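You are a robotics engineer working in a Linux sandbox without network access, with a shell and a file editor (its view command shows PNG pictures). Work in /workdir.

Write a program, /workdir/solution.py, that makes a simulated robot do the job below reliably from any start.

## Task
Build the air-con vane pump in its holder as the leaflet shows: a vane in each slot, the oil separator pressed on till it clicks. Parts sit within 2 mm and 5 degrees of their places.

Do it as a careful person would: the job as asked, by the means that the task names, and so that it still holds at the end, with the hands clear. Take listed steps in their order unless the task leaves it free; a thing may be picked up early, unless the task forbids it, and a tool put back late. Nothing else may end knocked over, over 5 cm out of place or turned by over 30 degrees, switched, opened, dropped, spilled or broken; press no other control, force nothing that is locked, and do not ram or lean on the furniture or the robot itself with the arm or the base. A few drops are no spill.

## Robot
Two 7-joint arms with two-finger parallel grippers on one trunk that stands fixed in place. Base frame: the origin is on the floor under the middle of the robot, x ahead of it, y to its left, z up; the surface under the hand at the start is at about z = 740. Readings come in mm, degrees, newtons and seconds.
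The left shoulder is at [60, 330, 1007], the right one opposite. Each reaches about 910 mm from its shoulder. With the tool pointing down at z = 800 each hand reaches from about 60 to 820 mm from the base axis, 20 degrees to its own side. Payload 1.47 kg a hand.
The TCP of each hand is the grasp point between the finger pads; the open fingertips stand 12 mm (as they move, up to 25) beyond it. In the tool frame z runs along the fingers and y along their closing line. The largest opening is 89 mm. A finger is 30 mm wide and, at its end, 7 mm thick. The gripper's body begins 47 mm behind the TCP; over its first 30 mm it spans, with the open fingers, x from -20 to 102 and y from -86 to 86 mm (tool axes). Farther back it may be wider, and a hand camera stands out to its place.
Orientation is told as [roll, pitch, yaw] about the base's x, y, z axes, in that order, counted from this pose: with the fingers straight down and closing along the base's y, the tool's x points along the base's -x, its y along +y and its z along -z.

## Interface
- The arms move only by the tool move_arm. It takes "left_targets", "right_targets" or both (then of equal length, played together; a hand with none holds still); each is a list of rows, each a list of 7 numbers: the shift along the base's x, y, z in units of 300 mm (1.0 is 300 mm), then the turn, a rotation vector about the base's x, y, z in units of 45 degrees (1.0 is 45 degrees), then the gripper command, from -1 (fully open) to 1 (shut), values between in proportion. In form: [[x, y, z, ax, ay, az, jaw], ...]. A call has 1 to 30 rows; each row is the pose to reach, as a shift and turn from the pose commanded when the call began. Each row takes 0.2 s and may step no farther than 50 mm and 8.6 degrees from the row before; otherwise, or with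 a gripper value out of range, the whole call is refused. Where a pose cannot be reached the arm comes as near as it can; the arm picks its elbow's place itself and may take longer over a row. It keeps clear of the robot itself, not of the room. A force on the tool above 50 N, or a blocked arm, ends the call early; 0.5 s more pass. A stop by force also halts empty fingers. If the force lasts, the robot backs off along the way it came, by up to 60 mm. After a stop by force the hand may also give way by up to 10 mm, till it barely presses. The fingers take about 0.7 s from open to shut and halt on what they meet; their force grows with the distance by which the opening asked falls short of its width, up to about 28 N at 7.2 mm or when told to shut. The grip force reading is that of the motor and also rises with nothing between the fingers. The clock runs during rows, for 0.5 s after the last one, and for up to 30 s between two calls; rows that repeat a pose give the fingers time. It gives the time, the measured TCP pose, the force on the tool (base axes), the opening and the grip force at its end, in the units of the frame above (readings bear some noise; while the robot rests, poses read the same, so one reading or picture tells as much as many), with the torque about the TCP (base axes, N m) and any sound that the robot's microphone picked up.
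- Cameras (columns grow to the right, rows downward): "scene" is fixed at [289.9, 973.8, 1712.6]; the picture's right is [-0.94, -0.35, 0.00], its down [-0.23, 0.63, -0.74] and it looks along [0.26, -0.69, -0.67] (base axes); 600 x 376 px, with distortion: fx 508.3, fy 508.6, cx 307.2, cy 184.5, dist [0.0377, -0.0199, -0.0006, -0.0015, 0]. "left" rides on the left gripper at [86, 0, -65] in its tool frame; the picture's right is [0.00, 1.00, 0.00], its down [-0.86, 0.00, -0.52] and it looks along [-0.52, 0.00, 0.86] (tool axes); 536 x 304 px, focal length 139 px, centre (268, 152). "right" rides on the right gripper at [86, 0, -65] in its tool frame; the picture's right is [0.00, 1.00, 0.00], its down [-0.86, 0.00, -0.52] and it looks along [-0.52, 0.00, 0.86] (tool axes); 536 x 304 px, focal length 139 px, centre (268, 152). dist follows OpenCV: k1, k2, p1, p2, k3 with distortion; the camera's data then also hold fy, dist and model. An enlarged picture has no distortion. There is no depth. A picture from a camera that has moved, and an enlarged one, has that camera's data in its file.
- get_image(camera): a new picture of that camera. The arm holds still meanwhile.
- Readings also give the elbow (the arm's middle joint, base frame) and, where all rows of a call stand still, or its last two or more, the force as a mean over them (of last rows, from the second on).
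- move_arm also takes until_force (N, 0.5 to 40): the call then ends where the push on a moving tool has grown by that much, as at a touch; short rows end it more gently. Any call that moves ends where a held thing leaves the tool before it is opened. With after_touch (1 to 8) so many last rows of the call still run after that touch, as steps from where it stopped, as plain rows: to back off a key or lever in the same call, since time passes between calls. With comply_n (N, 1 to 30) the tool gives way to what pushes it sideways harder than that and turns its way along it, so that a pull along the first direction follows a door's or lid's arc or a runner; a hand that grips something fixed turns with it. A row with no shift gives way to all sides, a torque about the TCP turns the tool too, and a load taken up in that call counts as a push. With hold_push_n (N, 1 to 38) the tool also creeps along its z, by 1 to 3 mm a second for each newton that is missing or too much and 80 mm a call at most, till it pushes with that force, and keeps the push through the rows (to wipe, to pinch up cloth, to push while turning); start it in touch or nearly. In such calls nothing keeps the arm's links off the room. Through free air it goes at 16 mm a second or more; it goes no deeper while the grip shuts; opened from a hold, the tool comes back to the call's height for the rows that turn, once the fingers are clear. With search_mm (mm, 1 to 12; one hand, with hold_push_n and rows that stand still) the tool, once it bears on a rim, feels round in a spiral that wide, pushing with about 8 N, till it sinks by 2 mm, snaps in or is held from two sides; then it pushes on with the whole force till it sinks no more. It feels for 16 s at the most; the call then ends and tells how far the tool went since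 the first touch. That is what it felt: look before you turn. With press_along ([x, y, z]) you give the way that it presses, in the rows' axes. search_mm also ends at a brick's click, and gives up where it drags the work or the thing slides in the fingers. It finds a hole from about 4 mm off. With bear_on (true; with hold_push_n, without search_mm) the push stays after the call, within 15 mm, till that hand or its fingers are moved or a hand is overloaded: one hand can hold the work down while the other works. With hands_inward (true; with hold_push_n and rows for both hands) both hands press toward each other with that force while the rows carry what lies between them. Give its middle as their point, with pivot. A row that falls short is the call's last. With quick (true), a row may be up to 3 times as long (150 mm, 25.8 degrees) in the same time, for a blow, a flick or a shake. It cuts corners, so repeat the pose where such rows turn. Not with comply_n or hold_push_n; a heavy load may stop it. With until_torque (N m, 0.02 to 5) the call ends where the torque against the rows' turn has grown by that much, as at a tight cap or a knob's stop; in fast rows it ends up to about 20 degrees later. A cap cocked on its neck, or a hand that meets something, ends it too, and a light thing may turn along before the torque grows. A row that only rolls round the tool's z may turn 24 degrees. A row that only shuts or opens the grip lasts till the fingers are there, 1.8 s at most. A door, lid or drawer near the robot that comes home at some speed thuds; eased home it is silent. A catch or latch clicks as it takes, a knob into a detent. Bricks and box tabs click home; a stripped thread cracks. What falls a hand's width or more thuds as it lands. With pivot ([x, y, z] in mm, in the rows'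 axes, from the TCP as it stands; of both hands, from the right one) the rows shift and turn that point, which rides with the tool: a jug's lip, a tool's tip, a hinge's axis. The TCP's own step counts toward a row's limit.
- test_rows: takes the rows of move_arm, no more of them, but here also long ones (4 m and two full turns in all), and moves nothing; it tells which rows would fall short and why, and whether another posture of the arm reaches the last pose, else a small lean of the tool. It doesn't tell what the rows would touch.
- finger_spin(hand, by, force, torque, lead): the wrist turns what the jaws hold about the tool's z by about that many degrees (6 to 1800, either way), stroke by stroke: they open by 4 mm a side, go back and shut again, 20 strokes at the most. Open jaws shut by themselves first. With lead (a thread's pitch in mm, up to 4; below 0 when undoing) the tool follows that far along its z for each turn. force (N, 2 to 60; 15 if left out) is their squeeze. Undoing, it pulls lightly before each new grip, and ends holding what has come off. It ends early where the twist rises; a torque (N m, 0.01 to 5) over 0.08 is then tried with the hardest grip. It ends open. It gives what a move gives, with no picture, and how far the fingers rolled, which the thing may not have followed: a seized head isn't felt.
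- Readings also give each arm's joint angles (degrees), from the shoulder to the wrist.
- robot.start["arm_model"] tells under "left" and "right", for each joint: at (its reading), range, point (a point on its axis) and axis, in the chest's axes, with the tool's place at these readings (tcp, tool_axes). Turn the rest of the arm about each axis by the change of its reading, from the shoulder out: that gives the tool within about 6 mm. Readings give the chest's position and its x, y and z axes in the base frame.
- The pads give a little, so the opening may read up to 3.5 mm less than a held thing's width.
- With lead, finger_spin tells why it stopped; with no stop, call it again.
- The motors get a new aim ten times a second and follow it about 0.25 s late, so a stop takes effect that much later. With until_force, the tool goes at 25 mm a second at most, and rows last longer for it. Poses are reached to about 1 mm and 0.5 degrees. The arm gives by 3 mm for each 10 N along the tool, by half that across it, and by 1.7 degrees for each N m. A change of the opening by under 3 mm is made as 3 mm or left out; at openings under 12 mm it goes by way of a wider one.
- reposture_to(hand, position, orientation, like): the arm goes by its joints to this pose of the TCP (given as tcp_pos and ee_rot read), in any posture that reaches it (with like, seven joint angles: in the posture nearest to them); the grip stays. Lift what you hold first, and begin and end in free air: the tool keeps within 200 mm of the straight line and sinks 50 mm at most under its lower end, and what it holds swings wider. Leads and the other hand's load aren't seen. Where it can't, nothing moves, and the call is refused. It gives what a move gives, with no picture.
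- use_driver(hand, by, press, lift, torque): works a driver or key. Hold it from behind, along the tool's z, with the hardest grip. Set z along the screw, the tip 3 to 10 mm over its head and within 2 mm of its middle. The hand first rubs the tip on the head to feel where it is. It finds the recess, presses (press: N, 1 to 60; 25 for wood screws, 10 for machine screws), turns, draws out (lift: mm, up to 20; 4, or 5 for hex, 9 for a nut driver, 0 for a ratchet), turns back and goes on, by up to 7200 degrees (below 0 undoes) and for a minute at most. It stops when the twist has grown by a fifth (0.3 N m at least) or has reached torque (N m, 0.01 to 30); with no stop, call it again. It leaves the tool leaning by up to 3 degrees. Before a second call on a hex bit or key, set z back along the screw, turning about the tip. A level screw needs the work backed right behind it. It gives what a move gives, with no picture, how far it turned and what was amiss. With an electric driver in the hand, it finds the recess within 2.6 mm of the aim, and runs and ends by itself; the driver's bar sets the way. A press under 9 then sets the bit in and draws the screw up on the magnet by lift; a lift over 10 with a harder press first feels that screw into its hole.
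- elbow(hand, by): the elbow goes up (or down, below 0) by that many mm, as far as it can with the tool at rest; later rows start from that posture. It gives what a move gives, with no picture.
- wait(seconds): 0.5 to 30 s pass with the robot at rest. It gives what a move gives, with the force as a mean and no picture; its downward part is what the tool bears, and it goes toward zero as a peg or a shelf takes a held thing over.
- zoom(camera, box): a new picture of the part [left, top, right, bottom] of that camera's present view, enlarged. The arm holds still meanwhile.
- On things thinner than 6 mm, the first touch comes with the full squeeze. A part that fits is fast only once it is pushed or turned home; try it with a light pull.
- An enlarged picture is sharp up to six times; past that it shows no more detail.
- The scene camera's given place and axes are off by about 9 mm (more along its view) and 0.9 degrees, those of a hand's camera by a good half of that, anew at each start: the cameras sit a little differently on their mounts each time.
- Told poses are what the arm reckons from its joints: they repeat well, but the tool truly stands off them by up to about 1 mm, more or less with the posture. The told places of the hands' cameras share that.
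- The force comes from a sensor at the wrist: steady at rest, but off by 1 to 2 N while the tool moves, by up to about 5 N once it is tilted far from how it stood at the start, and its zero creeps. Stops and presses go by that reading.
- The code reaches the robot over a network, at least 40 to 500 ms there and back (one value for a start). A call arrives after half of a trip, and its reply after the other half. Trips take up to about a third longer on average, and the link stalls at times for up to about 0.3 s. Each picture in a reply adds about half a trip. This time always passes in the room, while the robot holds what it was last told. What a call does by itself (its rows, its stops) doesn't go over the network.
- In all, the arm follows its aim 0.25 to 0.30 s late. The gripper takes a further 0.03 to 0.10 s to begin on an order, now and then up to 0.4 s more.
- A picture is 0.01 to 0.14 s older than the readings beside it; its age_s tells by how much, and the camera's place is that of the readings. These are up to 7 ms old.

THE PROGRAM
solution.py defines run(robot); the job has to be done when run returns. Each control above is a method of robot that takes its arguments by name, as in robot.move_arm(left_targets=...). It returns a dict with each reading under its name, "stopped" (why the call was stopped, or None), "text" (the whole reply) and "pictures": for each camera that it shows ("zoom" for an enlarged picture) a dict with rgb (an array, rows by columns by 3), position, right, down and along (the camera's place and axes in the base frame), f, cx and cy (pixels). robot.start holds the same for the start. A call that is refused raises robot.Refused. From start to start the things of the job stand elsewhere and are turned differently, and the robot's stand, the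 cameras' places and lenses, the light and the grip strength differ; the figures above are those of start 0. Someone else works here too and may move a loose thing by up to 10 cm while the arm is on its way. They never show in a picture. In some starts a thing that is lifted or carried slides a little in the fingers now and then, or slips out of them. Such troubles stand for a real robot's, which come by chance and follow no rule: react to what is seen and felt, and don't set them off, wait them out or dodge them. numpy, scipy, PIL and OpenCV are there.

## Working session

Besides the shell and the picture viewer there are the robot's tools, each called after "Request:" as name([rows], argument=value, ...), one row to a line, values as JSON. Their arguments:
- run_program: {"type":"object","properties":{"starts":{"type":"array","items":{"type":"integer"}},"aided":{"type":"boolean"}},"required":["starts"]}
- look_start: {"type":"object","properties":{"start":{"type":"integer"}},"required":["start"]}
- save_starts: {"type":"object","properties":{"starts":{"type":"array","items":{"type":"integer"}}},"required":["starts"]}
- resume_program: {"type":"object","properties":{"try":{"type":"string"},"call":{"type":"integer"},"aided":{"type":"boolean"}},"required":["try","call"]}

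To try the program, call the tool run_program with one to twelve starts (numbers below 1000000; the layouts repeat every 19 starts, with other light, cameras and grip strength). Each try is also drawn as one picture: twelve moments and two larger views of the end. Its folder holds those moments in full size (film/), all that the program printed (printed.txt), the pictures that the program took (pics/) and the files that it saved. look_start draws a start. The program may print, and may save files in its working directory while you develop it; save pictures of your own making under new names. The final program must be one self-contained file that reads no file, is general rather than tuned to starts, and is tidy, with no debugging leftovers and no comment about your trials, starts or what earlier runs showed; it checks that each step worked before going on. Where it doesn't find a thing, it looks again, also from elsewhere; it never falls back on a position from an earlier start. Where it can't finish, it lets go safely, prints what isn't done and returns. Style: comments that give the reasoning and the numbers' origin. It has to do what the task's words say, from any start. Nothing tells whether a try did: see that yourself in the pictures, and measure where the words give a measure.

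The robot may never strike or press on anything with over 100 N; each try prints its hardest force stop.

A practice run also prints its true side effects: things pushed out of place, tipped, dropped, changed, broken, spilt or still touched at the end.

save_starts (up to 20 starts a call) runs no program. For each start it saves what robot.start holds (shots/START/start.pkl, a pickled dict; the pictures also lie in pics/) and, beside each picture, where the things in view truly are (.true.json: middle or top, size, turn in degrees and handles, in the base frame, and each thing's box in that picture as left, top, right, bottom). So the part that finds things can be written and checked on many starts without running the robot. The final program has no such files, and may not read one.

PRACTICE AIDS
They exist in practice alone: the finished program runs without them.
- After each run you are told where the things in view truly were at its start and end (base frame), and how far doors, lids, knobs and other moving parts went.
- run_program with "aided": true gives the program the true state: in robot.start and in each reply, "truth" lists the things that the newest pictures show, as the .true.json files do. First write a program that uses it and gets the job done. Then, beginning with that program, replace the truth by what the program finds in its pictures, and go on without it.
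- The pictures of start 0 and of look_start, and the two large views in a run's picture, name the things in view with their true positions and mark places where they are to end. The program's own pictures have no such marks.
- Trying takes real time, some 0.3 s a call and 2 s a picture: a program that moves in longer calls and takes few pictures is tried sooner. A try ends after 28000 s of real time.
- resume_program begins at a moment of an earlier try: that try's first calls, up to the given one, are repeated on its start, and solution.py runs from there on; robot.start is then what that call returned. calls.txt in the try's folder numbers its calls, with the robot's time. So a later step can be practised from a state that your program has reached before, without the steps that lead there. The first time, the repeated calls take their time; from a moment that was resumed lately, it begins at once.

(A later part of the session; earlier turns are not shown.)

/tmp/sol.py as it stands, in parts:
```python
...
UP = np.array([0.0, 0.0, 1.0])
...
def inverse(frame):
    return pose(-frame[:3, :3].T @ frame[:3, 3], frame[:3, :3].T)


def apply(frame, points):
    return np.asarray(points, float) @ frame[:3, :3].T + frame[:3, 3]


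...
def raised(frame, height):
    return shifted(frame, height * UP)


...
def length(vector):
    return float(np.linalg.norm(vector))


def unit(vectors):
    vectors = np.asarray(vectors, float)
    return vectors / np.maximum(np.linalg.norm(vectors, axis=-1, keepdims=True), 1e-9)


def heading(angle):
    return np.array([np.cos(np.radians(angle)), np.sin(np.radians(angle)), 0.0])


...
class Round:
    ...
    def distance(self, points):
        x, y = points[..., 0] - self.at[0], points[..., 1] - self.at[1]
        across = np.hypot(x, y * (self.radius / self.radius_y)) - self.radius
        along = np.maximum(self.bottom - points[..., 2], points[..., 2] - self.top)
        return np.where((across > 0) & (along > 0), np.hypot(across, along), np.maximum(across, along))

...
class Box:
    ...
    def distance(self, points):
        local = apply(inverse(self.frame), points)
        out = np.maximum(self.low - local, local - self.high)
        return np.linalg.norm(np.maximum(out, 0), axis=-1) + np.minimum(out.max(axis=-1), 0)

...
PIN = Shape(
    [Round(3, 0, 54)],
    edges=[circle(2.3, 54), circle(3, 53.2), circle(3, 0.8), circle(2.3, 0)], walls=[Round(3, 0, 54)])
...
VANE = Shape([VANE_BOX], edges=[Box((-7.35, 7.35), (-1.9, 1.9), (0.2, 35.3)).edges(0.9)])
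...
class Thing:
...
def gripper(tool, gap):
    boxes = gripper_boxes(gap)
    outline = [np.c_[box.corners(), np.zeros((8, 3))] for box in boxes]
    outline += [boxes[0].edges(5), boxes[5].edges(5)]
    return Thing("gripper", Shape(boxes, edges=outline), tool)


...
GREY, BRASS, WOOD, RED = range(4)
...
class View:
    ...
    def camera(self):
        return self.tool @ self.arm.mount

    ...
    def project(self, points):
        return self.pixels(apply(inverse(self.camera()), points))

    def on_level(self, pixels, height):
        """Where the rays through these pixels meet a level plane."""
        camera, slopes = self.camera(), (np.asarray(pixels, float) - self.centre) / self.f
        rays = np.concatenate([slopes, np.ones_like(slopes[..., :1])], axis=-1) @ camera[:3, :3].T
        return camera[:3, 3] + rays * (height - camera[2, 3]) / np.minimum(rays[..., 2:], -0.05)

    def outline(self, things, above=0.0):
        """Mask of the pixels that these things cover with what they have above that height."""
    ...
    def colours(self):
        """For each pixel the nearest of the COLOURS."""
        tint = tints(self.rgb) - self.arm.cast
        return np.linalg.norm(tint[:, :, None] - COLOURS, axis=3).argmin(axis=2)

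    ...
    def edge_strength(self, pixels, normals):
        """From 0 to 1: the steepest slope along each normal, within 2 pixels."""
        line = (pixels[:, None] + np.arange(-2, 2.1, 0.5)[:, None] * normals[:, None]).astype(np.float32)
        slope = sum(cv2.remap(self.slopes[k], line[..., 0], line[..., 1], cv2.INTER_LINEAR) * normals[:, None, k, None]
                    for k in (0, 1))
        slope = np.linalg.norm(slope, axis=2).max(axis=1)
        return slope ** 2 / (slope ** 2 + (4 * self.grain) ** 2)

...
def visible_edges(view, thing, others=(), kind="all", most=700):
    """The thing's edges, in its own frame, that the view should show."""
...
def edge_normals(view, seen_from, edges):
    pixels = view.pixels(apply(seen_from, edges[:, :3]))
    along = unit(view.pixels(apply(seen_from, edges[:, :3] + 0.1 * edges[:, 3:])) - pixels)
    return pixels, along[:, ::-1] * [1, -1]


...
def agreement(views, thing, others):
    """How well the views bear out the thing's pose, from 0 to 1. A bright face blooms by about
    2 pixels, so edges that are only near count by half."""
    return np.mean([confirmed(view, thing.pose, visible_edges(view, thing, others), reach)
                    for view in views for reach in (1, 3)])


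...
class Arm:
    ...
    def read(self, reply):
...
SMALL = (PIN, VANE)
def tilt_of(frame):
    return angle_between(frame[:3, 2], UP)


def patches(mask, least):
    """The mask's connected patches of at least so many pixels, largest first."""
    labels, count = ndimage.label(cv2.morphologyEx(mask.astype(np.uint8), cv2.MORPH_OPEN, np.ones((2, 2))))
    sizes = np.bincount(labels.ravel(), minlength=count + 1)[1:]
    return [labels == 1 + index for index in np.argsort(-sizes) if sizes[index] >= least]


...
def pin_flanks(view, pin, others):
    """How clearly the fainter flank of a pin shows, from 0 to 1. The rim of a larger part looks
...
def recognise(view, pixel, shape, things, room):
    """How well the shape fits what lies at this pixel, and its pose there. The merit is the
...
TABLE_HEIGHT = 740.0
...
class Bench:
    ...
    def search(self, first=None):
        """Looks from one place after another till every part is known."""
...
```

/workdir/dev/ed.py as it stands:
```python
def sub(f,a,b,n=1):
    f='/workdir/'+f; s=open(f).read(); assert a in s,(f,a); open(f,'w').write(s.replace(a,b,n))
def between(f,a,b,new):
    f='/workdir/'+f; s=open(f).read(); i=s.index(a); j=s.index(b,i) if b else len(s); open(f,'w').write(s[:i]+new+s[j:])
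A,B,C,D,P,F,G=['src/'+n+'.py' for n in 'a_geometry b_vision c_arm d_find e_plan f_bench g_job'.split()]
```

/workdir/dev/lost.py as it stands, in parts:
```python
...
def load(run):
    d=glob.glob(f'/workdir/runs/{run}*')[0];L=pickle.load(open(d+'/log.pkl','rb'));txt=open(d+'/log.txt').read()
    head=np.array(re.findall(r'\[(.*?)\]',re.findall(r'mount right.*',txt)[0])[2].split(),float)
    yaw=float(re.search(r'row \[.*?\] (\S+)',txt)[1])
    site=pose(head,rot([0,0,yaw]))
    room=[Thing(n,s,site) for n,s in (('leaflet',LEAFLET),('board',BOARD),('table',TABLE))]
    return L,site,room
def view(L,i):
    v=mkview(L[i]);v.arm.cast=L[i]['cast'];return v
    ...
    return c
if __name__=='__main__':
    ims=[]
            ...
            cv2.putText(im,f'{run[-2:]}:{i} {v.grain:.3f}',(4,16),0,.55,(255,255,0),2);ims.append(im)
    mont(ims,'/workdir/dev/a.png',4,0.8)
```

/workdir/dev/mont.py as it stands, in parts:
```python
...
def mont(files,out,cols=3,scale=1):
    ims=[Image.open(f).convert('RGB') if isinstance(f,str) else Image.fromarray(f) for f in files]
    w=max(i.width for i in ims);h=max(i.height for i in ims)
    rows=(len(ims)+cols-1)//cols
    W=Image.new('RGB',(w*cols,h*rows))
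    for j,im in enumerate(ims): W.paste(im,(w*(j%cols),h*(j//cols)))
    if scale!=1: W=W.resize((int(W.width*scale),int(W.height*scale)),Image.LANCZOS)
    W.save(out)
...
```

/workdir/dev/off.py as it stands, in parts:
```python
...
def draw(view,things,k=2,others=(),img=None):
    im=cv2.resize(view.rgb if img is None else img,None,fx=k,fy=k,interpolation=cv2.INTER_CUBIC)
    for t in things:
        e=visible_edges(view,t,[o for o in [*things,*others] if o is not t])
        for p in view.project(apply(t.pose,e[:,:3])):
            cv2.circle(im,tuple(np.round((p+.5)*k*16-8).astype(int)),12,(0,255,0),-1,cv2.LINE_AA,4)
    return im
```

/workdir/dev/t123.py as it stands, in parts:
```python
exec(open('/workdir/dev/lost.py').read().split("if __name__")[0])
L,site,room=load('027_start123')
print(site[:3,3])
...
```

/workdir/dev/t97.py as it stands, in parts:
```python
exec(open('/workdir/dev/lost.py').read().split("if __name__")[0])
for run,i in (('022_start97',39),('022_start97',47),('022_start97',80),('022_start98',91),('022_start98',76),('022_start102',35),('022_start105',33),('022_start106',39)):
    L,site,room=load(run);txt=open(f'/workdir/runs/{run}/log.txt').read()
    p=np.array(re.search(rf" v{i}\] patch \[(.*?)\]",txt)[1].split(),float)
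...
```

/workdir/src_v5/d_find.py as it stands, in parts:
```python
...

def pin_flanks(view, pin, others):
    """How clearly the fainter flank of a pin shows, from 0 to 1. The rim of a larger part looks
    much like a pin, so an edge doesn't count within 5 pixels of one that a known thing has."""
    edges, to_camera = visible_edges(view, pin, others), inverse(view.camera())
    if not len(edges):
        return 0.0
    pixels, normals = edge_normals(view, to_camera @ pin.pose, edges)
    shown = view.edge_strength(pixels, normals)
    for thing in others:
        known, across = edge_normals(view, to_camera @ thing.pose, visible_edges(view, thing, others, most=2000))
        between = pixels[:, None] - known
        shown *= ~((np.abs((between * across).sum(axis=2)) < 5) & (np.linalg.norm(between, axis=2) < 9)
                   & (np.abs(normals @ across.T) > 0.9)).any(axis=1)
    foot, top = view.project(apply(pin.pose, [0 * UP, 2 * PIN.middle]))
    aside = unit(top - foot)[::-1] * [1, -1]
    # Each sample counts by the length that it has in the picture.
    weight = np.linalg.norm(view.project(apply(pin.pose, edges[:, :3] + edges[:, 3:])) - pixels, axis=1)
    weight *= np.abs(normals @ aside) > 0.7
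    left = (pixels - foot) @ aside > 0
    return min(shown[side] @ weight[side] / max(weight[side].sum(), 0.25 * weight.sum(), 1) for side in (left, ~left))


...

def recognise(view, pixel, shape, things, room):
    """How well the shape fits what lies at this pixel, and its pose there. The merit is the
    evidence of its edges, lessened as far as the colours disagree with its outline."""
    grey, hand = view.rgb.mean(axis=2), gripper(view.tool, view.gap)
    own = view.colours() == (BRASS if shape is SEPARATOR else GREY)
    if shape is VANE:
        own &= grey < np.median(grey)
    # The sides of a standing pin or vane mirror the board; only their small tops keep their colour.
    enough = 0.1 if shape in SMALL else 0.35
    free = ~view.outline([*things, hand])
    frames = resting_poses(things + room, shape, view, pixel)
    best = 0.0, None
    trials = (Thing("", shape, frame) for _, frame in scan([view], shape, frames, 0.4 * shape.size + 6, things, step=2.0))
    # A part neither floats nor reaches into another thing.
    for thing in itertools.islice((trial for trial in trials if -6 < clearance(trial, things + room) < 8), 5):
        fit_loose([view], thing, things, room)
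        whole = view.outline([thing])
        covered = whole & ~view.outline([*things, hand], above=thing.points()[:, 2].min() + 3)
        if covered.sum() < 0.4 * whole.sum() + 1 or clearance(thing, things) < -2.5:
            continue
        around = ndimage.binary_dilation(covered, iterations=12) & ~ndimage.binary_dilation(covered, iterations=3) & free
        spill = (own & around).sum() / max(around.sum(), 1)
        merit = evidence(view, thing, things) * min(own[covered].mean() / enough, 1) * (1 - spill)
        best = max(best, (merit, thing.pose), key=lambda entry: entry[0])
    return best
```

```bash
cd /workdir && cat > dev/novel4.py <<'E'
exec(open('/workdir/dev/lost.py').read().split("if __name__")[0])
def feats(view,part,others):
    edges, to_camera = visible_edges(view, part, others), inverse(view.camera())
    pixels, normals = edge_normals(view, to_camera @ part.pose, edges)
    shown = view.edge_strength(pixels, normals); new=np.ones(len(edges),bool)
    for thing in others:
        known, across = edge_normals(view, to_camera @ thing.pose, visible_edges(view, thing, others, most=2000))
        between = pixels[:, None] - known
        new &= ~((np.abs((between * across).sum(axis=2)) < 5) & (np.linalg.norm(between, axis=2) < 9)& (np.abs(normals @ across.T) > 0.9)).any(axis=1)
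    w = np.linalg.norm(view.project(apply(part.pose, edges[:, :3] + edges[:, 3:])) - pixels, axis=1)
    mask=view.outline([part]);g=view.rgb.mean(axis=2)
    return [agreement([view],part,others),(shown*w).sum()/w.sum(),(new*w).sum()/w.sum(),(shown*w*new).sum()/w.sum(),g[mask].std()/g[mask].mean()]
ims=[]
for d in sorted(glob.glob('/workdir/runs/02[2-7]_*')):
    run=d.split('/')[-1];txt=open(d+'/log.txt').read()
    ms=[m for m in re.finditer(r" v(\d+)\] patch \[.*?\] \d+ \(([\d.]+) \[(.*?)\] ([\d.]+) \['vane",txt) if float(m[2])>0.5]
    if not ms: continue
    L,site,room=load(run)
    for m in ms:
        i=int(m[1]);p=np.array(m[3].split(),float);v=view(L,i)
        f=min([f for f in L[i]['fits'] if f['before'][0][0]=='VANE'][::-1],key=lambda f:round(length(apply(f['after'],VANE.middle)-p),2))
        others=[Thing(n,globals()[n],q) for n,q in f['others']];t=Thing('',VANE,f['after'])
        ft=feats(v,t,others)
        print(run[4:],i,'patch',m[2],p.round(),m[4],np.array(ft))
        if p[2]>830:
            c=v.project(p).astype(int);im=draw(v,[t],1,others);im=cv2.getRectSubPix(np.hstack([v.rgb]),(150,150),tuple(map(float,c)));im2=cv2.getRectSubPix(draw(v,[t],1,others),(150,150),tuple(map(float,c)))
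            im=np.hstack([im,im2]);cv2.putText(im,f'{run[9:]}:{i} {ft[3]:.2f}',(4,16),0,.55,(255,255,0),2);ims.append(im)
        n=re.search(rf" v{i+1}\] measure vane.*\] ([\d.]+)",txt)
        if n and p[2]>830:
            v=view(L,i+1);f=L[i+1]['fits'][-1];print('      measure',n[1],' '*22,np.array(feats(v,Thing('',VANE,f['after']),[Thing(n,globals()[n],q) for n,q in f['others']])))
mont(ims,'/workdir/dev/a.png',5,1.1)
E
python3 dev/novel4.py
```

```text
start102 86 patch 0.94 [569. -66. 837.] 90.00 [0.94 0.99 0.47 0.47 0.29]
      measure 0.90                        [0.9  0.99 0.77 0.77 0.32]
start102 99 patch 0.98 [ 520. -133.  770.] 0.00 [0.98 0.99 1.   0.99 0.21]
start102 104 patch 0.99 [509. -93. 770.] 0.00 [0.99 0.99 1.   0.99 0.21]
start102 139 patch 0.89 [605. -94. 852.] 0.00 [0.89 0.99 0.82 0.81 0.39]
      measure 0.92                        [0.92 0.98 0.87 0.85 0.32]
start105 98 patch 0.92 [631.  15. 836.] 90.00 [0.92 0.98 0.74 0.73 0.22]
      measure 0.85                        [0.85 0.99 0.74 0.74 0.29]
start105 109 patch 0.98 [635. -89. 754.] 90.00 [0.98 0.98 1.   0.98 0.14]
start106 87 patch 0.53 [ 714. -273.  747.] 90.00 [0.59 0.95 0.86 0.81 0.64]
start106 124 patch 0.80 [670.  40. 836.] 90.00 [0.8  0.92 0.57 0.5  0.38]
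      measure 0.80                        [0.8  0.96 0.91 0.88 0.4 ]
start106 171 patch 0.93 [653.  10. 836.] 90.00 [0.93 0.99 0.79 0.78 0.17]
      measure 0.87                        [0.87 0.99 0.85 0.85 0.33]
start88 79 patch 0.97 [ 573. -197.  754.] 90.00 [0.97 0.98 1.   0.98 0.12]
start88 90 patch 0.88 [534.  10. 754.] 90.00 [0.88 0.98 0.93 0.91 0.2 ]
start96 80 patch 0.97 [601. -42. 759.] 90.00 [0.97 0.99 1.   0.99 0.22]
start96 91 patch 0.94 [685. -23. 759.] 90.00 [0.94 0.97 1.   0.97 0.12]
start99 72 patch 0.92 [623. -69. 754.] 90.00 [0.92 0.96 0.88 0.84 0.12]
start99 87 patch 0.86 [682.  26. 759.] 90.00 [0.86 0.95 1.   0.95 0.19]Traceback (most recent call last):
  File "/workdir/dev/novel4.py", line 15, in <module>
    run=d.split('/')[-1];txt=open(d+'/log.txt').read()
                             ~~~~^^^^^^^^^^^^^^
FileNotFoundError: [Errno 2] No such file or directory: '/workdir/runs/023_start106/log.txt'
```

View /workdir/dev/a.png

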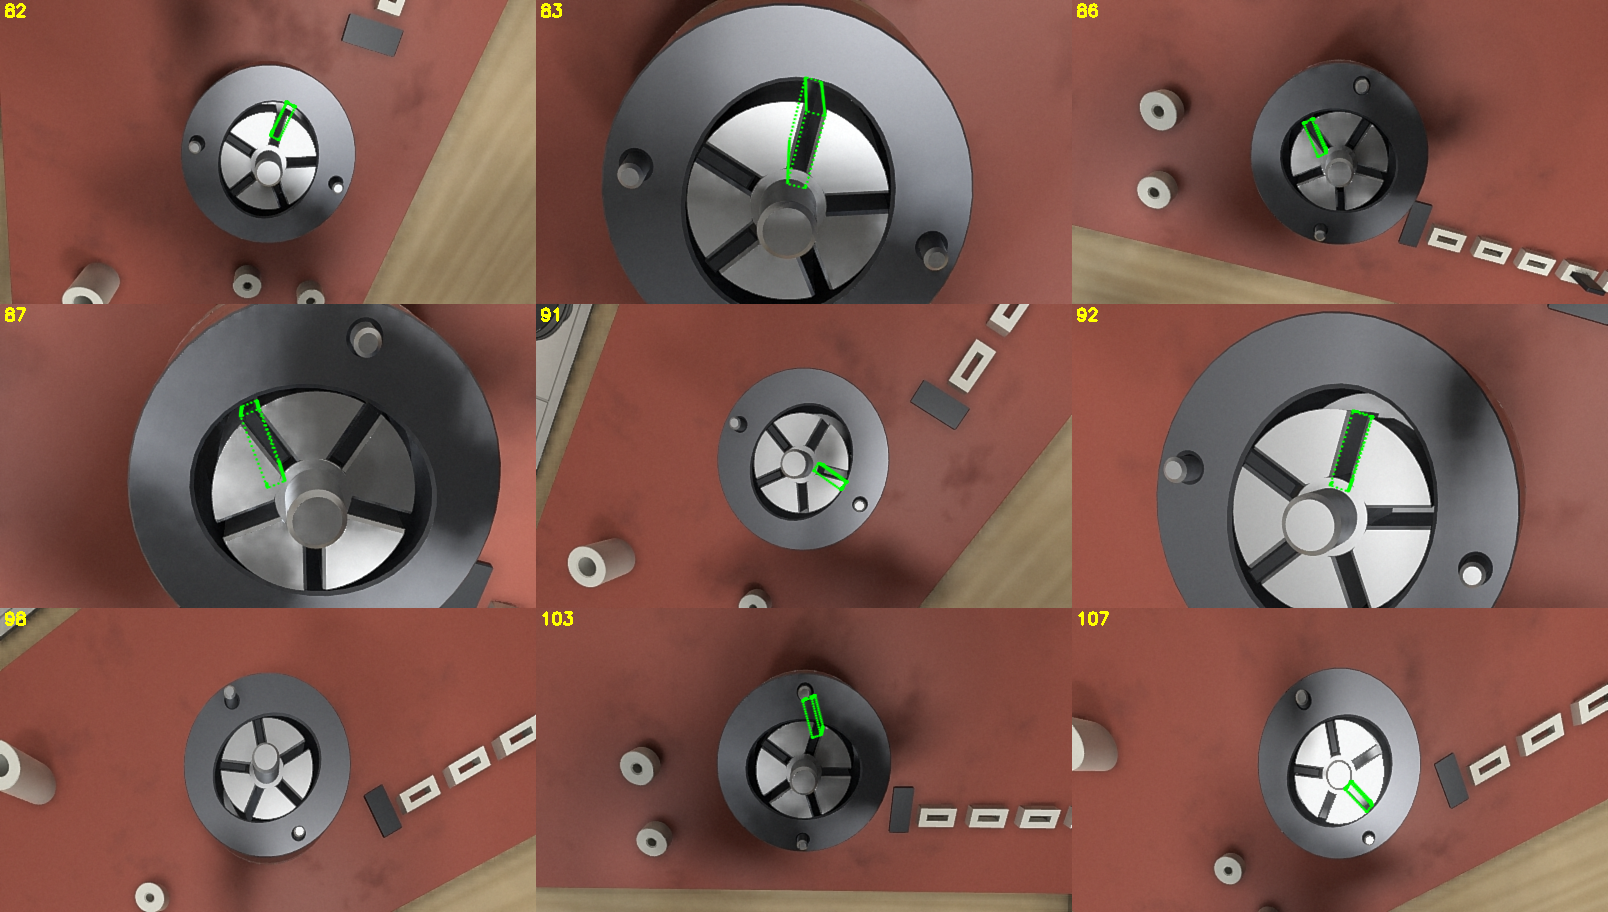

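```bash
cd /workdir && sed -i "s#runs/02\[2-7\]_\*#runs/02[257]_*#" dev/novel4.py && python3 dev/novel4.py | tail -n +21
```

```text
start107 79 patch 0.95 [ 566. -212.  760.] 73.63 [0.96 0.99 1.   0.99 0.37]
start109 59 patch 0.93 [ 566. -215.  759.] 90.00 [0.93 0.96 1.   0.96 0.19]
start109 66 patch 0.89 [443.  54. 742.] 90.00 [0.89 0.99 1.   0.99 0.13]
start119 79 patch 0.82 [632.  -6. 852.] 0.00 [0.82 0.95 0.73 0.7  0.5 ]
      measure 0.84                        [0.84 0.97 0.81 0.79 0.45]
start119 83 patch 0.97 [633.  -6. 852.] 0.00 [0.97 0.99 0.63 0.62 0.38]
      measure 0.95                        [0.95 0.98 0.93 0.92 0.39]
start119 109 patch 0.92 [ 601. -251.  780.] 0.00 [0.92 0.96 0.92 0.89 0.28]
start120 73 patch 0.89 [614.  79. 851.] 0.00 [0.89 0.98 0.33 0.32 0.41]
      measure 0.86                        [0.86 0.96 0.71 0.68 0.46]
start120 92 patch 0.92 [ 563. -136.  754.] 90.00 [0.92 0.97 0.73 0.71 0.1 ]
start121 69 patch 0.82 [ 564. -159.  770.] 0.00 [0.82 0.99 1.   0.99 0.23]
start121 83 patch 0.91 [ 526. -312.  755.] 90.00 [0.91 0.99 1.   0.99 0.44]
start121 92 patch 0.94 [ 522. -292.  754.] 90.00 [0.94 0.96 0.95 0.92 0.11]
start122 74 patch 0.79 [ 623. -176.  770.] 0.00 [0.79 0.98 1.   0.98 0.26]
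start122 81 patch 0.95 [666. -69. 851.] 9.01 [0.95 0.97 0.06 0.06 0.55]
      measure 0.53                        [0.53 0.63 0.51 0.2  0.61]
start122 85 patch 0.74 [652. -34. 851.] 0.00 [0.74 0.9  0.2  0.15 1.  ]
      measure 0.49                        [0.49 0.72 0.64 0.41 0.88]
start122 88 patch 0.96 [ 638. -136.  754.] 90.00 [0.96 0.97 1.   0.97 0.16]
start122 94 patch 0.94 [ 652. -179.  754.] 90.00 [0.94 0.97 1.   0.97 0.12]
start122 99 patch 0.93 [ 645. -175.  754.] 90.00 [0.93 0.95 1.   0.95 0.09]
start122 104 patch 0.90 [ 640. -170.  754.] 90.00 [0.9  0.95 1.   0.95 0.1 ]
start122 111 patch 0.95 [ 401. -108.  742.] 90.00 [0.95 0.97 1.   0.97 0.22]
start122 116 patch 0.92 [463. -17. 742.] 90.00 [0.92 0.95 1.   0.95 0.09]
start124 70 patch 0.95 [644.  21. 842.] 90.00 [0.95 1.   0.64 0.64 0.44]
      measure 0.84                        [0.84 0.98 0.95 0.93 0.42]
start124 80 patch 0.95 [646.  17. 836.] 90.00 [0.95 1.   0.67 0.67 0.33]
      measure 0.87                        [0.87 1.   0.75 0.75 0.32]
start124 89 patch 0.94 [477.  39. 742.] 90.00 [0.94 0.98 1.   0.98 0.12]
start124 94 patch 0.95 [477.  46. 742.] 90.00 [0.95 0.96 1.   0.96 0.1 ]
start97 82 patch 0.78 [598.  70. 852.] 7.75 [0.78 0.94 0.06 0.06 0.78]
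      measure 0.61                        [0.61 0.8  0.19 0.09 0.87]
start97 86 patch 0.86 [609. 106. 853.] 6.81 [0.86 0.9  0.14 0.08 0.64]
      measure 0.69                        [0.69 0.67 0.41 0.16 0.59]
start97 91 patch 0.86 [593.  73. 852.] 8.56 [0.86 0.97 0.03 0.03 0.61]
      measure 0.80                        [0.8  0.94 0.12 0.07 0.73]
start97 98 patch 0.74 [592. 118. 852.] 0.00 [0.74 0.94 0.16 0.12 0.66]
      measure 0.53                        [0.53 0.69 0.58 0.29 0.95]
start97 103 patch 0.80 [599.  66. 853.] 9.03 [0.8  0.94 0.14 0.12 0.92]
      measure 0.54                        [0.54 0.74 0.68 0.44 0.91]
start97 107 patch 0.85 [597.  75. 852.] 0.00 [0.85 0.97 0.   0.   0.4 ]
      measure 0.59                        [0.59 0.87 0.25 0.17 0.83]
start98 113 patch 0.85 [ 615. -130.  760.] 90.00 [0.86 0.96 1.   0.96 0.21]
start98 118 patch 0.96 [ 618. -150.  753.] 90.00 [0.96 0.97 1.   0.97 0.13]
start98 131 patch 0.72 [634. -46. 769.] 0.00 [0.72 0.9  1.   0.9  0.3 ]
```

View /workdir/dev/a.png

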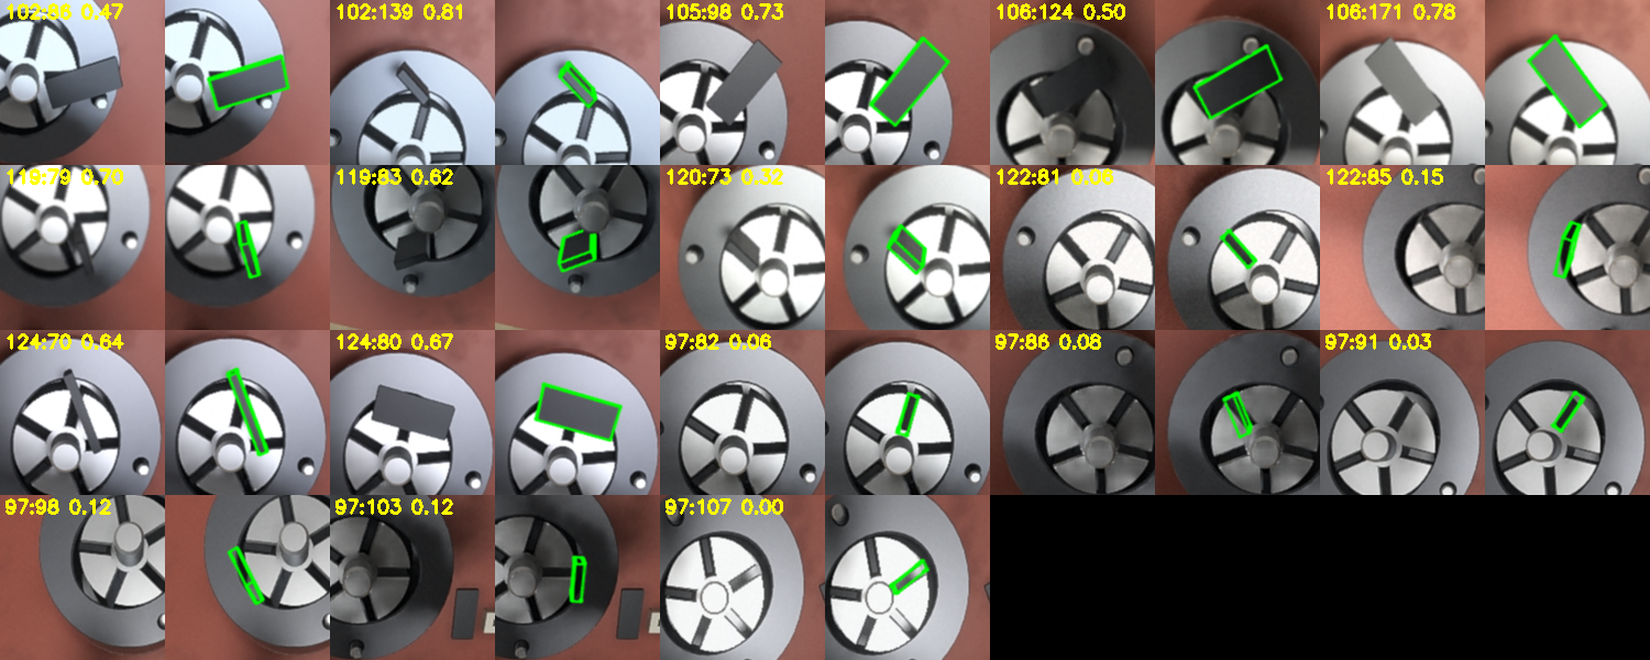

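```bash
cd /workdir && cat > /tmp/e3.py <<'E'
exec(open('/workdir/dev/ed.py').read())
between(D,'def pin_flanks(','def recognise(','''def own_edges(view, part, others):
    """Samples of the part's edges: pixel, normal, length in the picture, and how clearly each shows.
    Rims and slots look much like a pin or a vane, so an edge doesn't count within 5 pixels of one
    that a known thing has."""
    edges, to_camera = visible_edges(view, part, others), inverse(view.camera())
    pixels, normals = edge_normals(view, to_camera @ part.pose, edges)
    shown = view.edge_strength(pixels, normals)
    for thing in others:
        known, across = edge_normals(view, to_camera @ thing.pose, visible_edges(view, thing, others, most=2000))
        between = pixels[:, None] - known
        shown *= ~((np.abs((between * across).sum(axis=2)) < 5) & (np.linalg.norm(between, axis=2) < 9)
                   & (np.abs(normals @ across.T) > 0.9)).any(axis=1)
    lengths = np.linalg.norm(view.project(apply(part.pose, edges[:, :3] + edges[:, 3:])) - pixels, axis=1)
    return pixels, normals, lengths, shown


def evidence(view, part, others):
    """Over 0.5 where the view shows the loose part. A quarter of a vane's outline has to be its own.
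    A pin mirrors what it lies on, so its outline is less sharp than the gleam along its back: it
    needs less agreement, but both of its flanks."""
    share = agreement([view], part, others)
    if part.shape not in SMALL or not share:
        return share
    pixels, normals, lengths, shown = own_edges(view, part, others)
    if part.shape is VANE:
        return share if shown @ lengths > 0.25 * lengths.sum() else 0.0
    foot, top = view.project(apply(part.pose, [0 * UP, 2 * PIN.middle]))
    aside = unit(top - foot)[::-1] * [1, -1]
    lengths *= np.abs(normals @ aside) > 0.7
    left = (pixels - foot) @ aside > 0
    flanks = [shown[side] @ lengths[side] / max(lengths[side].sum(), 0.25 * lengths.sum(), 1) for side in (left, ~left)]
    return share + 0.14 if min(flanks) > 0.57 else 0.0


''')
E
python3 /tmp/e3.py && cat > dev/t97b.py <<'E'
exec(open('/workdir/dev/lost.py').read().split("if __name__")[0])
L,site,room=load('027_start123')
wide=view(L,62);things=known(L,65)
metal, eye = wide.colours() <= BRASS, wide.camera()[:3, 3]
ground = wide.on_level(np.indices(metal.shape)[::-1].transpose(1, 2, 0), TABLE_HEIGHT)
untried = room[-1].distance(ground - 5 * UP) < 0
untried &= np.linalg.norm(ground - eye, axis=2) < 1.7 * (eye[2] - TABLE_HEIGHT)
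kn = wide.outline([*things, room[0], gripper(wide.tool, wide.gap)])
for p in patches(untried&~ndimage.binary_dilation(kn,iterations=3)&metal,30): print(p.sum(),np.argwhere(p).mean(axis=0))
for run,i in (('027_start97',82),('027_start97',86),('027_start97',103),('027_start120',73),('027_start122',81),('022_start102',86)):
    L,site,room=load(run);txt=open(f'/workdir/runs/{run}/log.txt').read()
    v=view(L,i);things=known(L,i);t0=time.time()
    pts=apply(raised(site,40), [radius * heading(angle) for radius, step in ((18, 60), (38, 36)) for angle in range(0, 360, step)])
    m,fr=max((recognise(v,v.project(p),VANE,things,room) for p in pts),key=lambda e:e[0])
    print(run,i,m,None if fr is None else (apply(fr,VANE.middle),tilt_of(fr)),time.time()-t0,flush=True)
E
python3 dev/t97b.py
```

```text
1754 [160.15  53.11]
30 [  4.53 370.5 ]
027_start97 82 0.6867262423038483 (array([613.55,  90.53, 852.04]), 0.0) 42.2911102771759
027_start97 86 0.7286626994609833 (array([635.95,  86.81, 851.26]), 0.0) 48.30899715423584
027_start97 103 0.7457800805568695 (array([613.89,  63.19, 852.01]), 0.0) 46.3989999294281
027_start120 73 0.8921718299388885 (array([614.29,  79.06, 851.43]), 0.0) 38.80221962928772
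027_start122 81 0.6993602514266968 (array([645.66, -78.78, 851.31]), 7.768916653219016) 46.58192420005798
022_start102 86 0.9393191635608673 (array([569.42, -65.87, 836.59]), 89.99999999999999) 41.294262170791626
```

```bash
cd /workdir && cat > dev/vm.py <<'E'
import glob,re,numpy as np
rows=[]
for d in sorted(glob.glob('/workdir/runs/02[1257]_*')):
    try: lines=open(d+'/log.txt').read().split('\n')
    except: continue
    for k,l in enumerate(lines):
        m=re.search(r'v(\d+)\] measure vane \d \[(.*?)\] \[(.*?)\] ([\d.]+)',l)
        if not m: continue
        p=np.array(m[2].split(),float);r=np.array(m[3].split(),float)
        if abs(p[2]-752)<1 and np.hypot(r[0],r[1])<4 and abs(abs(r[2])-90)<6: continue
        rows.append((float(m[4]),d[14:],m[1],p.round(),lines[k+1].split('] ',1)[-1][:50]))
rows.sort(key=lambda r:r[0])
print(len(rows))
for r in rows[:62]: print(*r)
E
python3 dev/vm.py
```

```text
157
0.4 022_start106 88 [ 708. -287.  747.] TROUBLE the vane 1 isn't where it was
0.4 027_start97 101 [594. 108. 834.] TROUBLE the vane 3 isn't where it was
0.43 027_start97 111 [597.  67. 834.] TROUBLE the vane 3 isn't where it was
0.44 027_start97 89 [598. 102. 835.] TROUBLE the vane 3 isn't where it was
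0.44 027_start97 96 [608.  77. 835.] TROUBLE the vane 3 isn't where it was
0.49 027_start122 86 [651. -33. 834.] TROUBLE the vane 5 isn't where it was
0.49 027_start97 84 [596.  70. 834.] TROUBLE the vane 3 isn't where it was
0.5 021_start96 87 [523. -78. 744.] TROUBLE the vane 4 isn't where it was
0.5 027_start122 83 [669. -68. 833.] gripped vane 5 0.00 4 [ 1.3  0.6 -0.5]
0.5 027_start97 88 [606. 103. 835.] TROUBLE the vane 3 has moved
0.51 027_start97 93 [597.  69. 830.] TROUBLE the vane 3 has moved
0.53 027_start122 82 [665. -69. 833.] plan vane 5 right [-7.5   0.   48.75] 0.00 24 4
0.53 027_start97 94 [594.  73. 835.] plan vane 3 left [-7.5   0.   48.75] 0.00 16 4
0.53 027_start97 99 [592. 119. 834.] plan vane 3 left [ 9.    0.   48.75] 0.00 16 4
0.53 027_start97 110 [596.  72. 834.] plan vane 3 left [-11.32   0.    51.93] 16.00 24 4
0.53 027_start98 132 [631. -44. 751.] plan vane 5 right [-7.5   0.   48.75] 0.00 16 4
0.54 027_start97 104 [594.  64. 835.] plan vane 3 right [-11.32   0.    51.93] 16.00 24 
0.55 027_start97 109 [596.  71. 834.] TROUBLE the vane 3 has moved
0.57 027_start97 105 [597.  62. 835.] gripped vane 3 0.00 4 [0.3 0.2 0.8]
0.58 021_start83 204 [ 574. -277.  752.] plan vane 5 right [-1.93  0.   52.71] 24.00 18 4
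0.58 027_start97 95 [596.  67. 834.] TROUBLE the vane 3 has moved
0.59 027_start97 108 [594.  80. 834.] plan vane 3 right [-9.    0.   48.75] 0.00 16 4
0.6 027_start97 100 [602. 118. 834.] TROUBLE the vane 3 has moved
0.61 027_start97 83 [599.  67. 834.] plan vane 3 left [-7.5   0.   48.75] 0.00 16 4
0.68 027_start122 96 [ 643. -193.  757.] gripped vane 5 0.00 15 [1.3 0.3 1.3]
0.69 027_start97 87 [608. 108. 835.] plan vane 3 left [10.5   0.   48.75] 0.00 16 4
0.69 027_start98 122 [451.  55. 741.] gripped vane 4 14.70 15 [1.1 0.5 0.2]
0.7 027_start121 85 [ 510. -316.  754.] drag right 0.00 [-30.07  10.94   0.  ]
0.7 027_start98 121 [451.  54. 741.] plan vane 4 left [ 0.   23.67 32.5 ] 90.00 0 15
0.71 021_start83 83 [ 584. -173.  754.] gripped vane 3 14.80 15 [-0.4 -0.1  0.3]
0.71 027_start122 107 [453. -76. 743.] plan vane 5 left [-5.03 21.41 17.75] 90.00 0 35.50
0.71 027_start98 133 [630. -44. 751.] gripped vane 5 3.90 4 [ 0.6 -0.5  0.4]
0.72 025_start107 80 [ 584. -213.  758.] plan vane 5 right [-1.29 21.43  8.12] 76.57 0 15
0.73 021_start96 82 [594. -43. 755.] plan vane 4 right [-17.    17.72  17.88] 90.00 0 3
0.74 027_start122 106 [ 628. -184.  757.] gripped vane 5 35.60 35.50 [-0.1  0.6  3.3]
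0.75 022_start88 91 [536.  28. 754.] drag left 28.00 [-45.11 -16.42   0.  ]
0.75 027_start122 91 [ 635. -189.  754.] gripped vane 5 0.00 15 [ 0.6  0.7 -0.2]
0.75 027_start122 95 [ 643. -193.  758.] plan vane 5 right [ 0.   23.52  1.01] 94.83 0 15
0.75 027_start124 83 [446.  41. 743.] plan vane 3 right [-3.59 21.73 17.75] 90.00 0 35.5
0.75 027_start124 86 [445.  42. 745.] gripped vane 3 0.00 35.50 [-2.3 -0.9  9.6]
0.75 027_start124 96 [459.  45. 742.] gripped vane 3 15.00 15 [-0.8 -0.1  1.1]
0.76 021_start96 86 [526. -75. 745.] plan vane 4 left [20.14 12.1  17.98] 90.00 0 35.50
0.76 027_start122 100 [ 636. -189.  758.] plan vane 5 right [ 0.   23.68  1.1 ] 94.59 0 15
0.77 021_start96 83 [593. -41. 757.] gripped vane 4 35.60 35.50 [ 0.2 -0.4  2.7]
0.77 021_start96 94 [502. -48. 744.] TROUBLE the vane 4 has moved
0.77 022_start99 88 [676.   9. 759.] plan vane 4 right [-20.37   0.     0.44] 100.00 0 
0.77 027_start121 89 [ 508. -316.  756.] gripped vane 5 0.00 15 [ 0.3  0.3 -0.8]
0.77 027_start124 82 [628.  17. 836.] gripped vane 3 35.70 35.50 [-0.4 -0.5  3.4]
0.78 025_start109 67 [434.  69. 742.] plan vane 2 left [ 0.  23.6  3. ] 90.00 0 15
0.78 027_start124 85 [445.  42. 745.] plan vane 3 left [-9.27 18.28 17.75] 90.00 0 35.50
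0.79 021_start83 88 [488. -52. 756.] gripped vane 3 0.00 15 [0.2 0.3 2.8]
0.79 021_start96 85 [527. -75. 745.] TROUBLE the vane 4 has moved
0.79 027_start121 87 [ 511. -316.  757.] TROUBLE the vane 5 has moved
0.8 022_start106 125 [658.  53. 836.] plan vane 1 left [12.   22.87 17.75] 90.00 0 35.50
0.8 022_start106 173 [638.  20. 836.] gripped vane 2 14.80 15 [ 0.2 -1.2  0.7]
0.8 027_start97 92 [595.  72. 835.] plan vane 3 right [-7.5   0.   48.75] 0.00 16 4
0.81 021_start83 215 [ 585. -126.  759.] gripped vane 5 4.00 4 [-0.8 -0.8  0.5]
0.81 022_start105 111 [626. -73. 754.] gripped vane 2 14.80 15 [0.  0.1 0.9]
0.81 022_start106 126 [658.  54. 837.] gripped vane 1 35.60 35.50 [-0.2 -0.2  4.5]
0.81 025_start109 60 [ 563. -232.  759.] plan vane 2 right [-17.45 -12.    17.75] 90.00 0 3
0.82 021_start83 82 [ 582. -173.  754.] plan vane 3 right [-0.  23.6  3. ] 90.00 0 15
0.82 021_start83 107 [ 586. -143.  757.] FORCED drag
```

```bash
cd /workdir && cat > /tmp/e4.py <<'E'
exec(open('/workdir/dev/ed.py').read())
sub(D,'''    """Over 0.5 where the view shows the loose part. A quarter of a vane's outline has to be its own.
''','''    """Over 0.5 where the view shows the loose part. Half of a vane's outline should be its own.
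''')
sub(D,'''        return share if shown @ lengths > 0.25 * lengths.sum() else 0.0''','''        return share * min(shown @ lengths / (0.55 * lengths.sum()), 1)''')
E
python3 /tmp/e4.py; cat > dev/vm2.py <<'E'
exec(open('/workdir/dev/lost.py').read().split("if __name__")[0])
rows=[]
for d in sorted(glob.glob('/workdir/runs/02[257]_*')):
    run=d.split('/')[-1];lines=open(d+'/log.txt').read().split('\n');L=None
    for k,l in enumerate(lines):
        m=re.search(r'v(\d+)\] measure vane \d \[(.*?)\] \[(.*?)\] ([\d.]+)',l)
        if not m: continue
        p=np.array(m[2].split(),float);r=np.array(m[3].split(),float)
        if abs(p[2]-752)<1 and np.hypot(r[0],r[1])<4 and abs(abs(r[2])-90)<6: continue
        if L is None: L,site,room=load(run)
        i=int(m[1]);f=[f for f in L[i]['fits'] if f['before'][0][0]=='VANE'][-1]
        e=evidence(view(L,i),Thing('',VANE,f['after']),[Thing(n,globals()[n],q) for n,q in f['others']])
        rows.append((round(e,2),float(m[4]),run,m[1],p.round(),lines[k+1].split('] ',1)[-1][:40]))
rows.sort(key=lambda r:r[0])
for r in rows[:36]: print(*r)
E
python3 dev/vm2.py & python3 dev/t97b.py; wait
```

```text
0.07 0.5 027_start97 88 [606. 103. 835.] TROUBLE the vane 3 has moved
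0.1 0.61 027_start97 83 [599.  67. 834.] plan vane 3 left [-7.5   0.   48.75] 0.0
0.1 0.8 027_start97 92 [595.  72. 835.] plan vane 3 right [-7.5   0.   48.75] 0.
0.11 0.51 027_start97 93 [597.  69. 830.] TROUBLE the vane 3 has moved
0.14 0.49 027_start97 84 [596.  70. 834.] TROUBLE the vane 3 isn't where it was
0.17 0.4 027_start97 101 [594. 108. 834.] TROUBLE the vane 3 isn't where it was
0.18 0.53 027_start97 110 [596.  72. 834.] plan vane 3 left [-11.32   0.    51.93] 
0.19 0.59 027_start97 108 [594.  80. 834.] plan vane 3 right [-9.    0.   48.75] 0.
0.2 0.53 027_start122 82 [665. -69. 833.] plan vane 5 right [-7.5   0.   48.75] 0.
0.2 0.69 027_start97 87 [608. 108. 835.] plan vane 3 left [10.5   0.   48.75] 0.0
0.22 0.43 027_start97 111 [597.  67. 834.] TROUBLE the vane 3 isn't where it was
0.24 0.44 027_start97 89 [598. 102. 835.] TROUBLE the vane 3 isn't where it was
0.25 0.5 027_start122 83 [669. -68. 833.] gripped vane 5 0.00 4 [ 1.3  0.6 -0.5]
0.26 0.6 027_start97 100 [602. 118. 834.] TROUBLE the vane 3 has moved
0.28 0.53 027_start97 99 [592. 119. 834.] plan vane 3 left [ 9.    0.   48.75] 0.0
0.31 0.44 027_start97 96 [608.  77. 835.] TROUBLE the vane 3 isn't where it was
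0.31 0.55 027_start97 109 [596.  71. 834.] TROUBLE the vane 3 has moved
0.35 0.58 027_start97 95 [596.  67. 834.] TROUBLE the vane 3 has moved
0.36 0.57 027_start97 105 [597.  62. 835.] gripped vane 3 0.00 4 [0.3 0.2 0.8]
0.37 0.49 027_start122 86 [651. -33. 834.] TROUBLE the vane 5 isn't where it was
0.37 0.53 027_start97 94 [594.  73. 835.] plan vane 3 left [-7.5   0.   48.75] 0.0
0.4 0.4 022_start106 88 [ 708. -287.  747.] TROUBLE the vane 1 isn't where it was
0.44 0.54 027_start97 104 [594.  64. 835.] plan vane 3 right [-11.32   0.    51.93]
0.53 0.53 027_start98 132 [631. -44. 751.] plan vane 5 right [-7.5   0.   48.75] 0.
0.68 0.68 027_start122 96 [ 643. -193.  757.] gripped vane 5 0.00 15 [1.3 0.3 1.3]
0.69 0.69 027_start98 122 [451.  55. 741.] gripped vane 4 14.70 15 [1.1 0.5 0.2]
0.7 0.7 027_start121 85 [ 510. -316.  754.] drag right 0.00 [-30.07  10.94   0.  ]
0.7 0.7 027_start98 121 [451.  54. 741.] plan vane 4 left [ 0.   23.67 32.5 ] 90.
0.71 0.71 027_start122 107 [453. -76. 743.] plan vane 5 left [-5.03 21.41 17.75] 90.
0.71 0.71 027_start98 133 [630. -44. 751.] gripped vane 5 3.90 4 [ 0.6 -0.5  0.4]
0.72 0.72 025_start107 80 [ 584. -213.  758.] plan vane 5 right [-1.29 21.43  8.12] 76
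0.74 0.74 027_start122 106 [ 628. -184.  757.] gripped vane 5 35.60 35.50 [-0.1  0.6  3
0.75 0.75 022_start88 91 [536.  28. 754.] drag left 28.00 [-45.11 -16.42   0.  ]
0.75 0.75 027_start122 91 [ 635. -189.  754.] gripped vane 5 0.00 15 [ 0.6  0.7 -0.2]
0.75 0.75 027_start122 95 [ 643. -193.  758.] plan vane 5 right [ 0.   23.52  1.01] 94
0.75 0.75 027_start124 83 [446.  41. 743.] plan vane 3 right [-3.59 21.73 17.75] 90
1754 [160.15  53.11]
30 [  4.53 370.5 ]
027_start97 82 0.6184105787795384 (array([583.69,  93.44, 851.7 ]), 8.87621329208404) 42.36530590057373
027_start97 86 0.6966945763413144 (array([637.6 ,  77.19, 851.67]), 0.0) 48.45849823951721
027_start97 103 0.5909048401351485 (array([578.58,  68.9 , 842.04]), 89.61514368072541) 45.66441988945007
027_start120 73 0.7572735846042633 (array([613.11,  77.37, 851.42]), 0.0) 38.738327503204346
027_start122 81 0.5404992940144567 (array([645.66, -78.78, 851.31]), 7.768916653219016) 45.54974627494812
022_start102 86 0.7950287889283243 (array([569.42, -65.87, 836.59]), 89.99999999999999) 42.26697087287903
```

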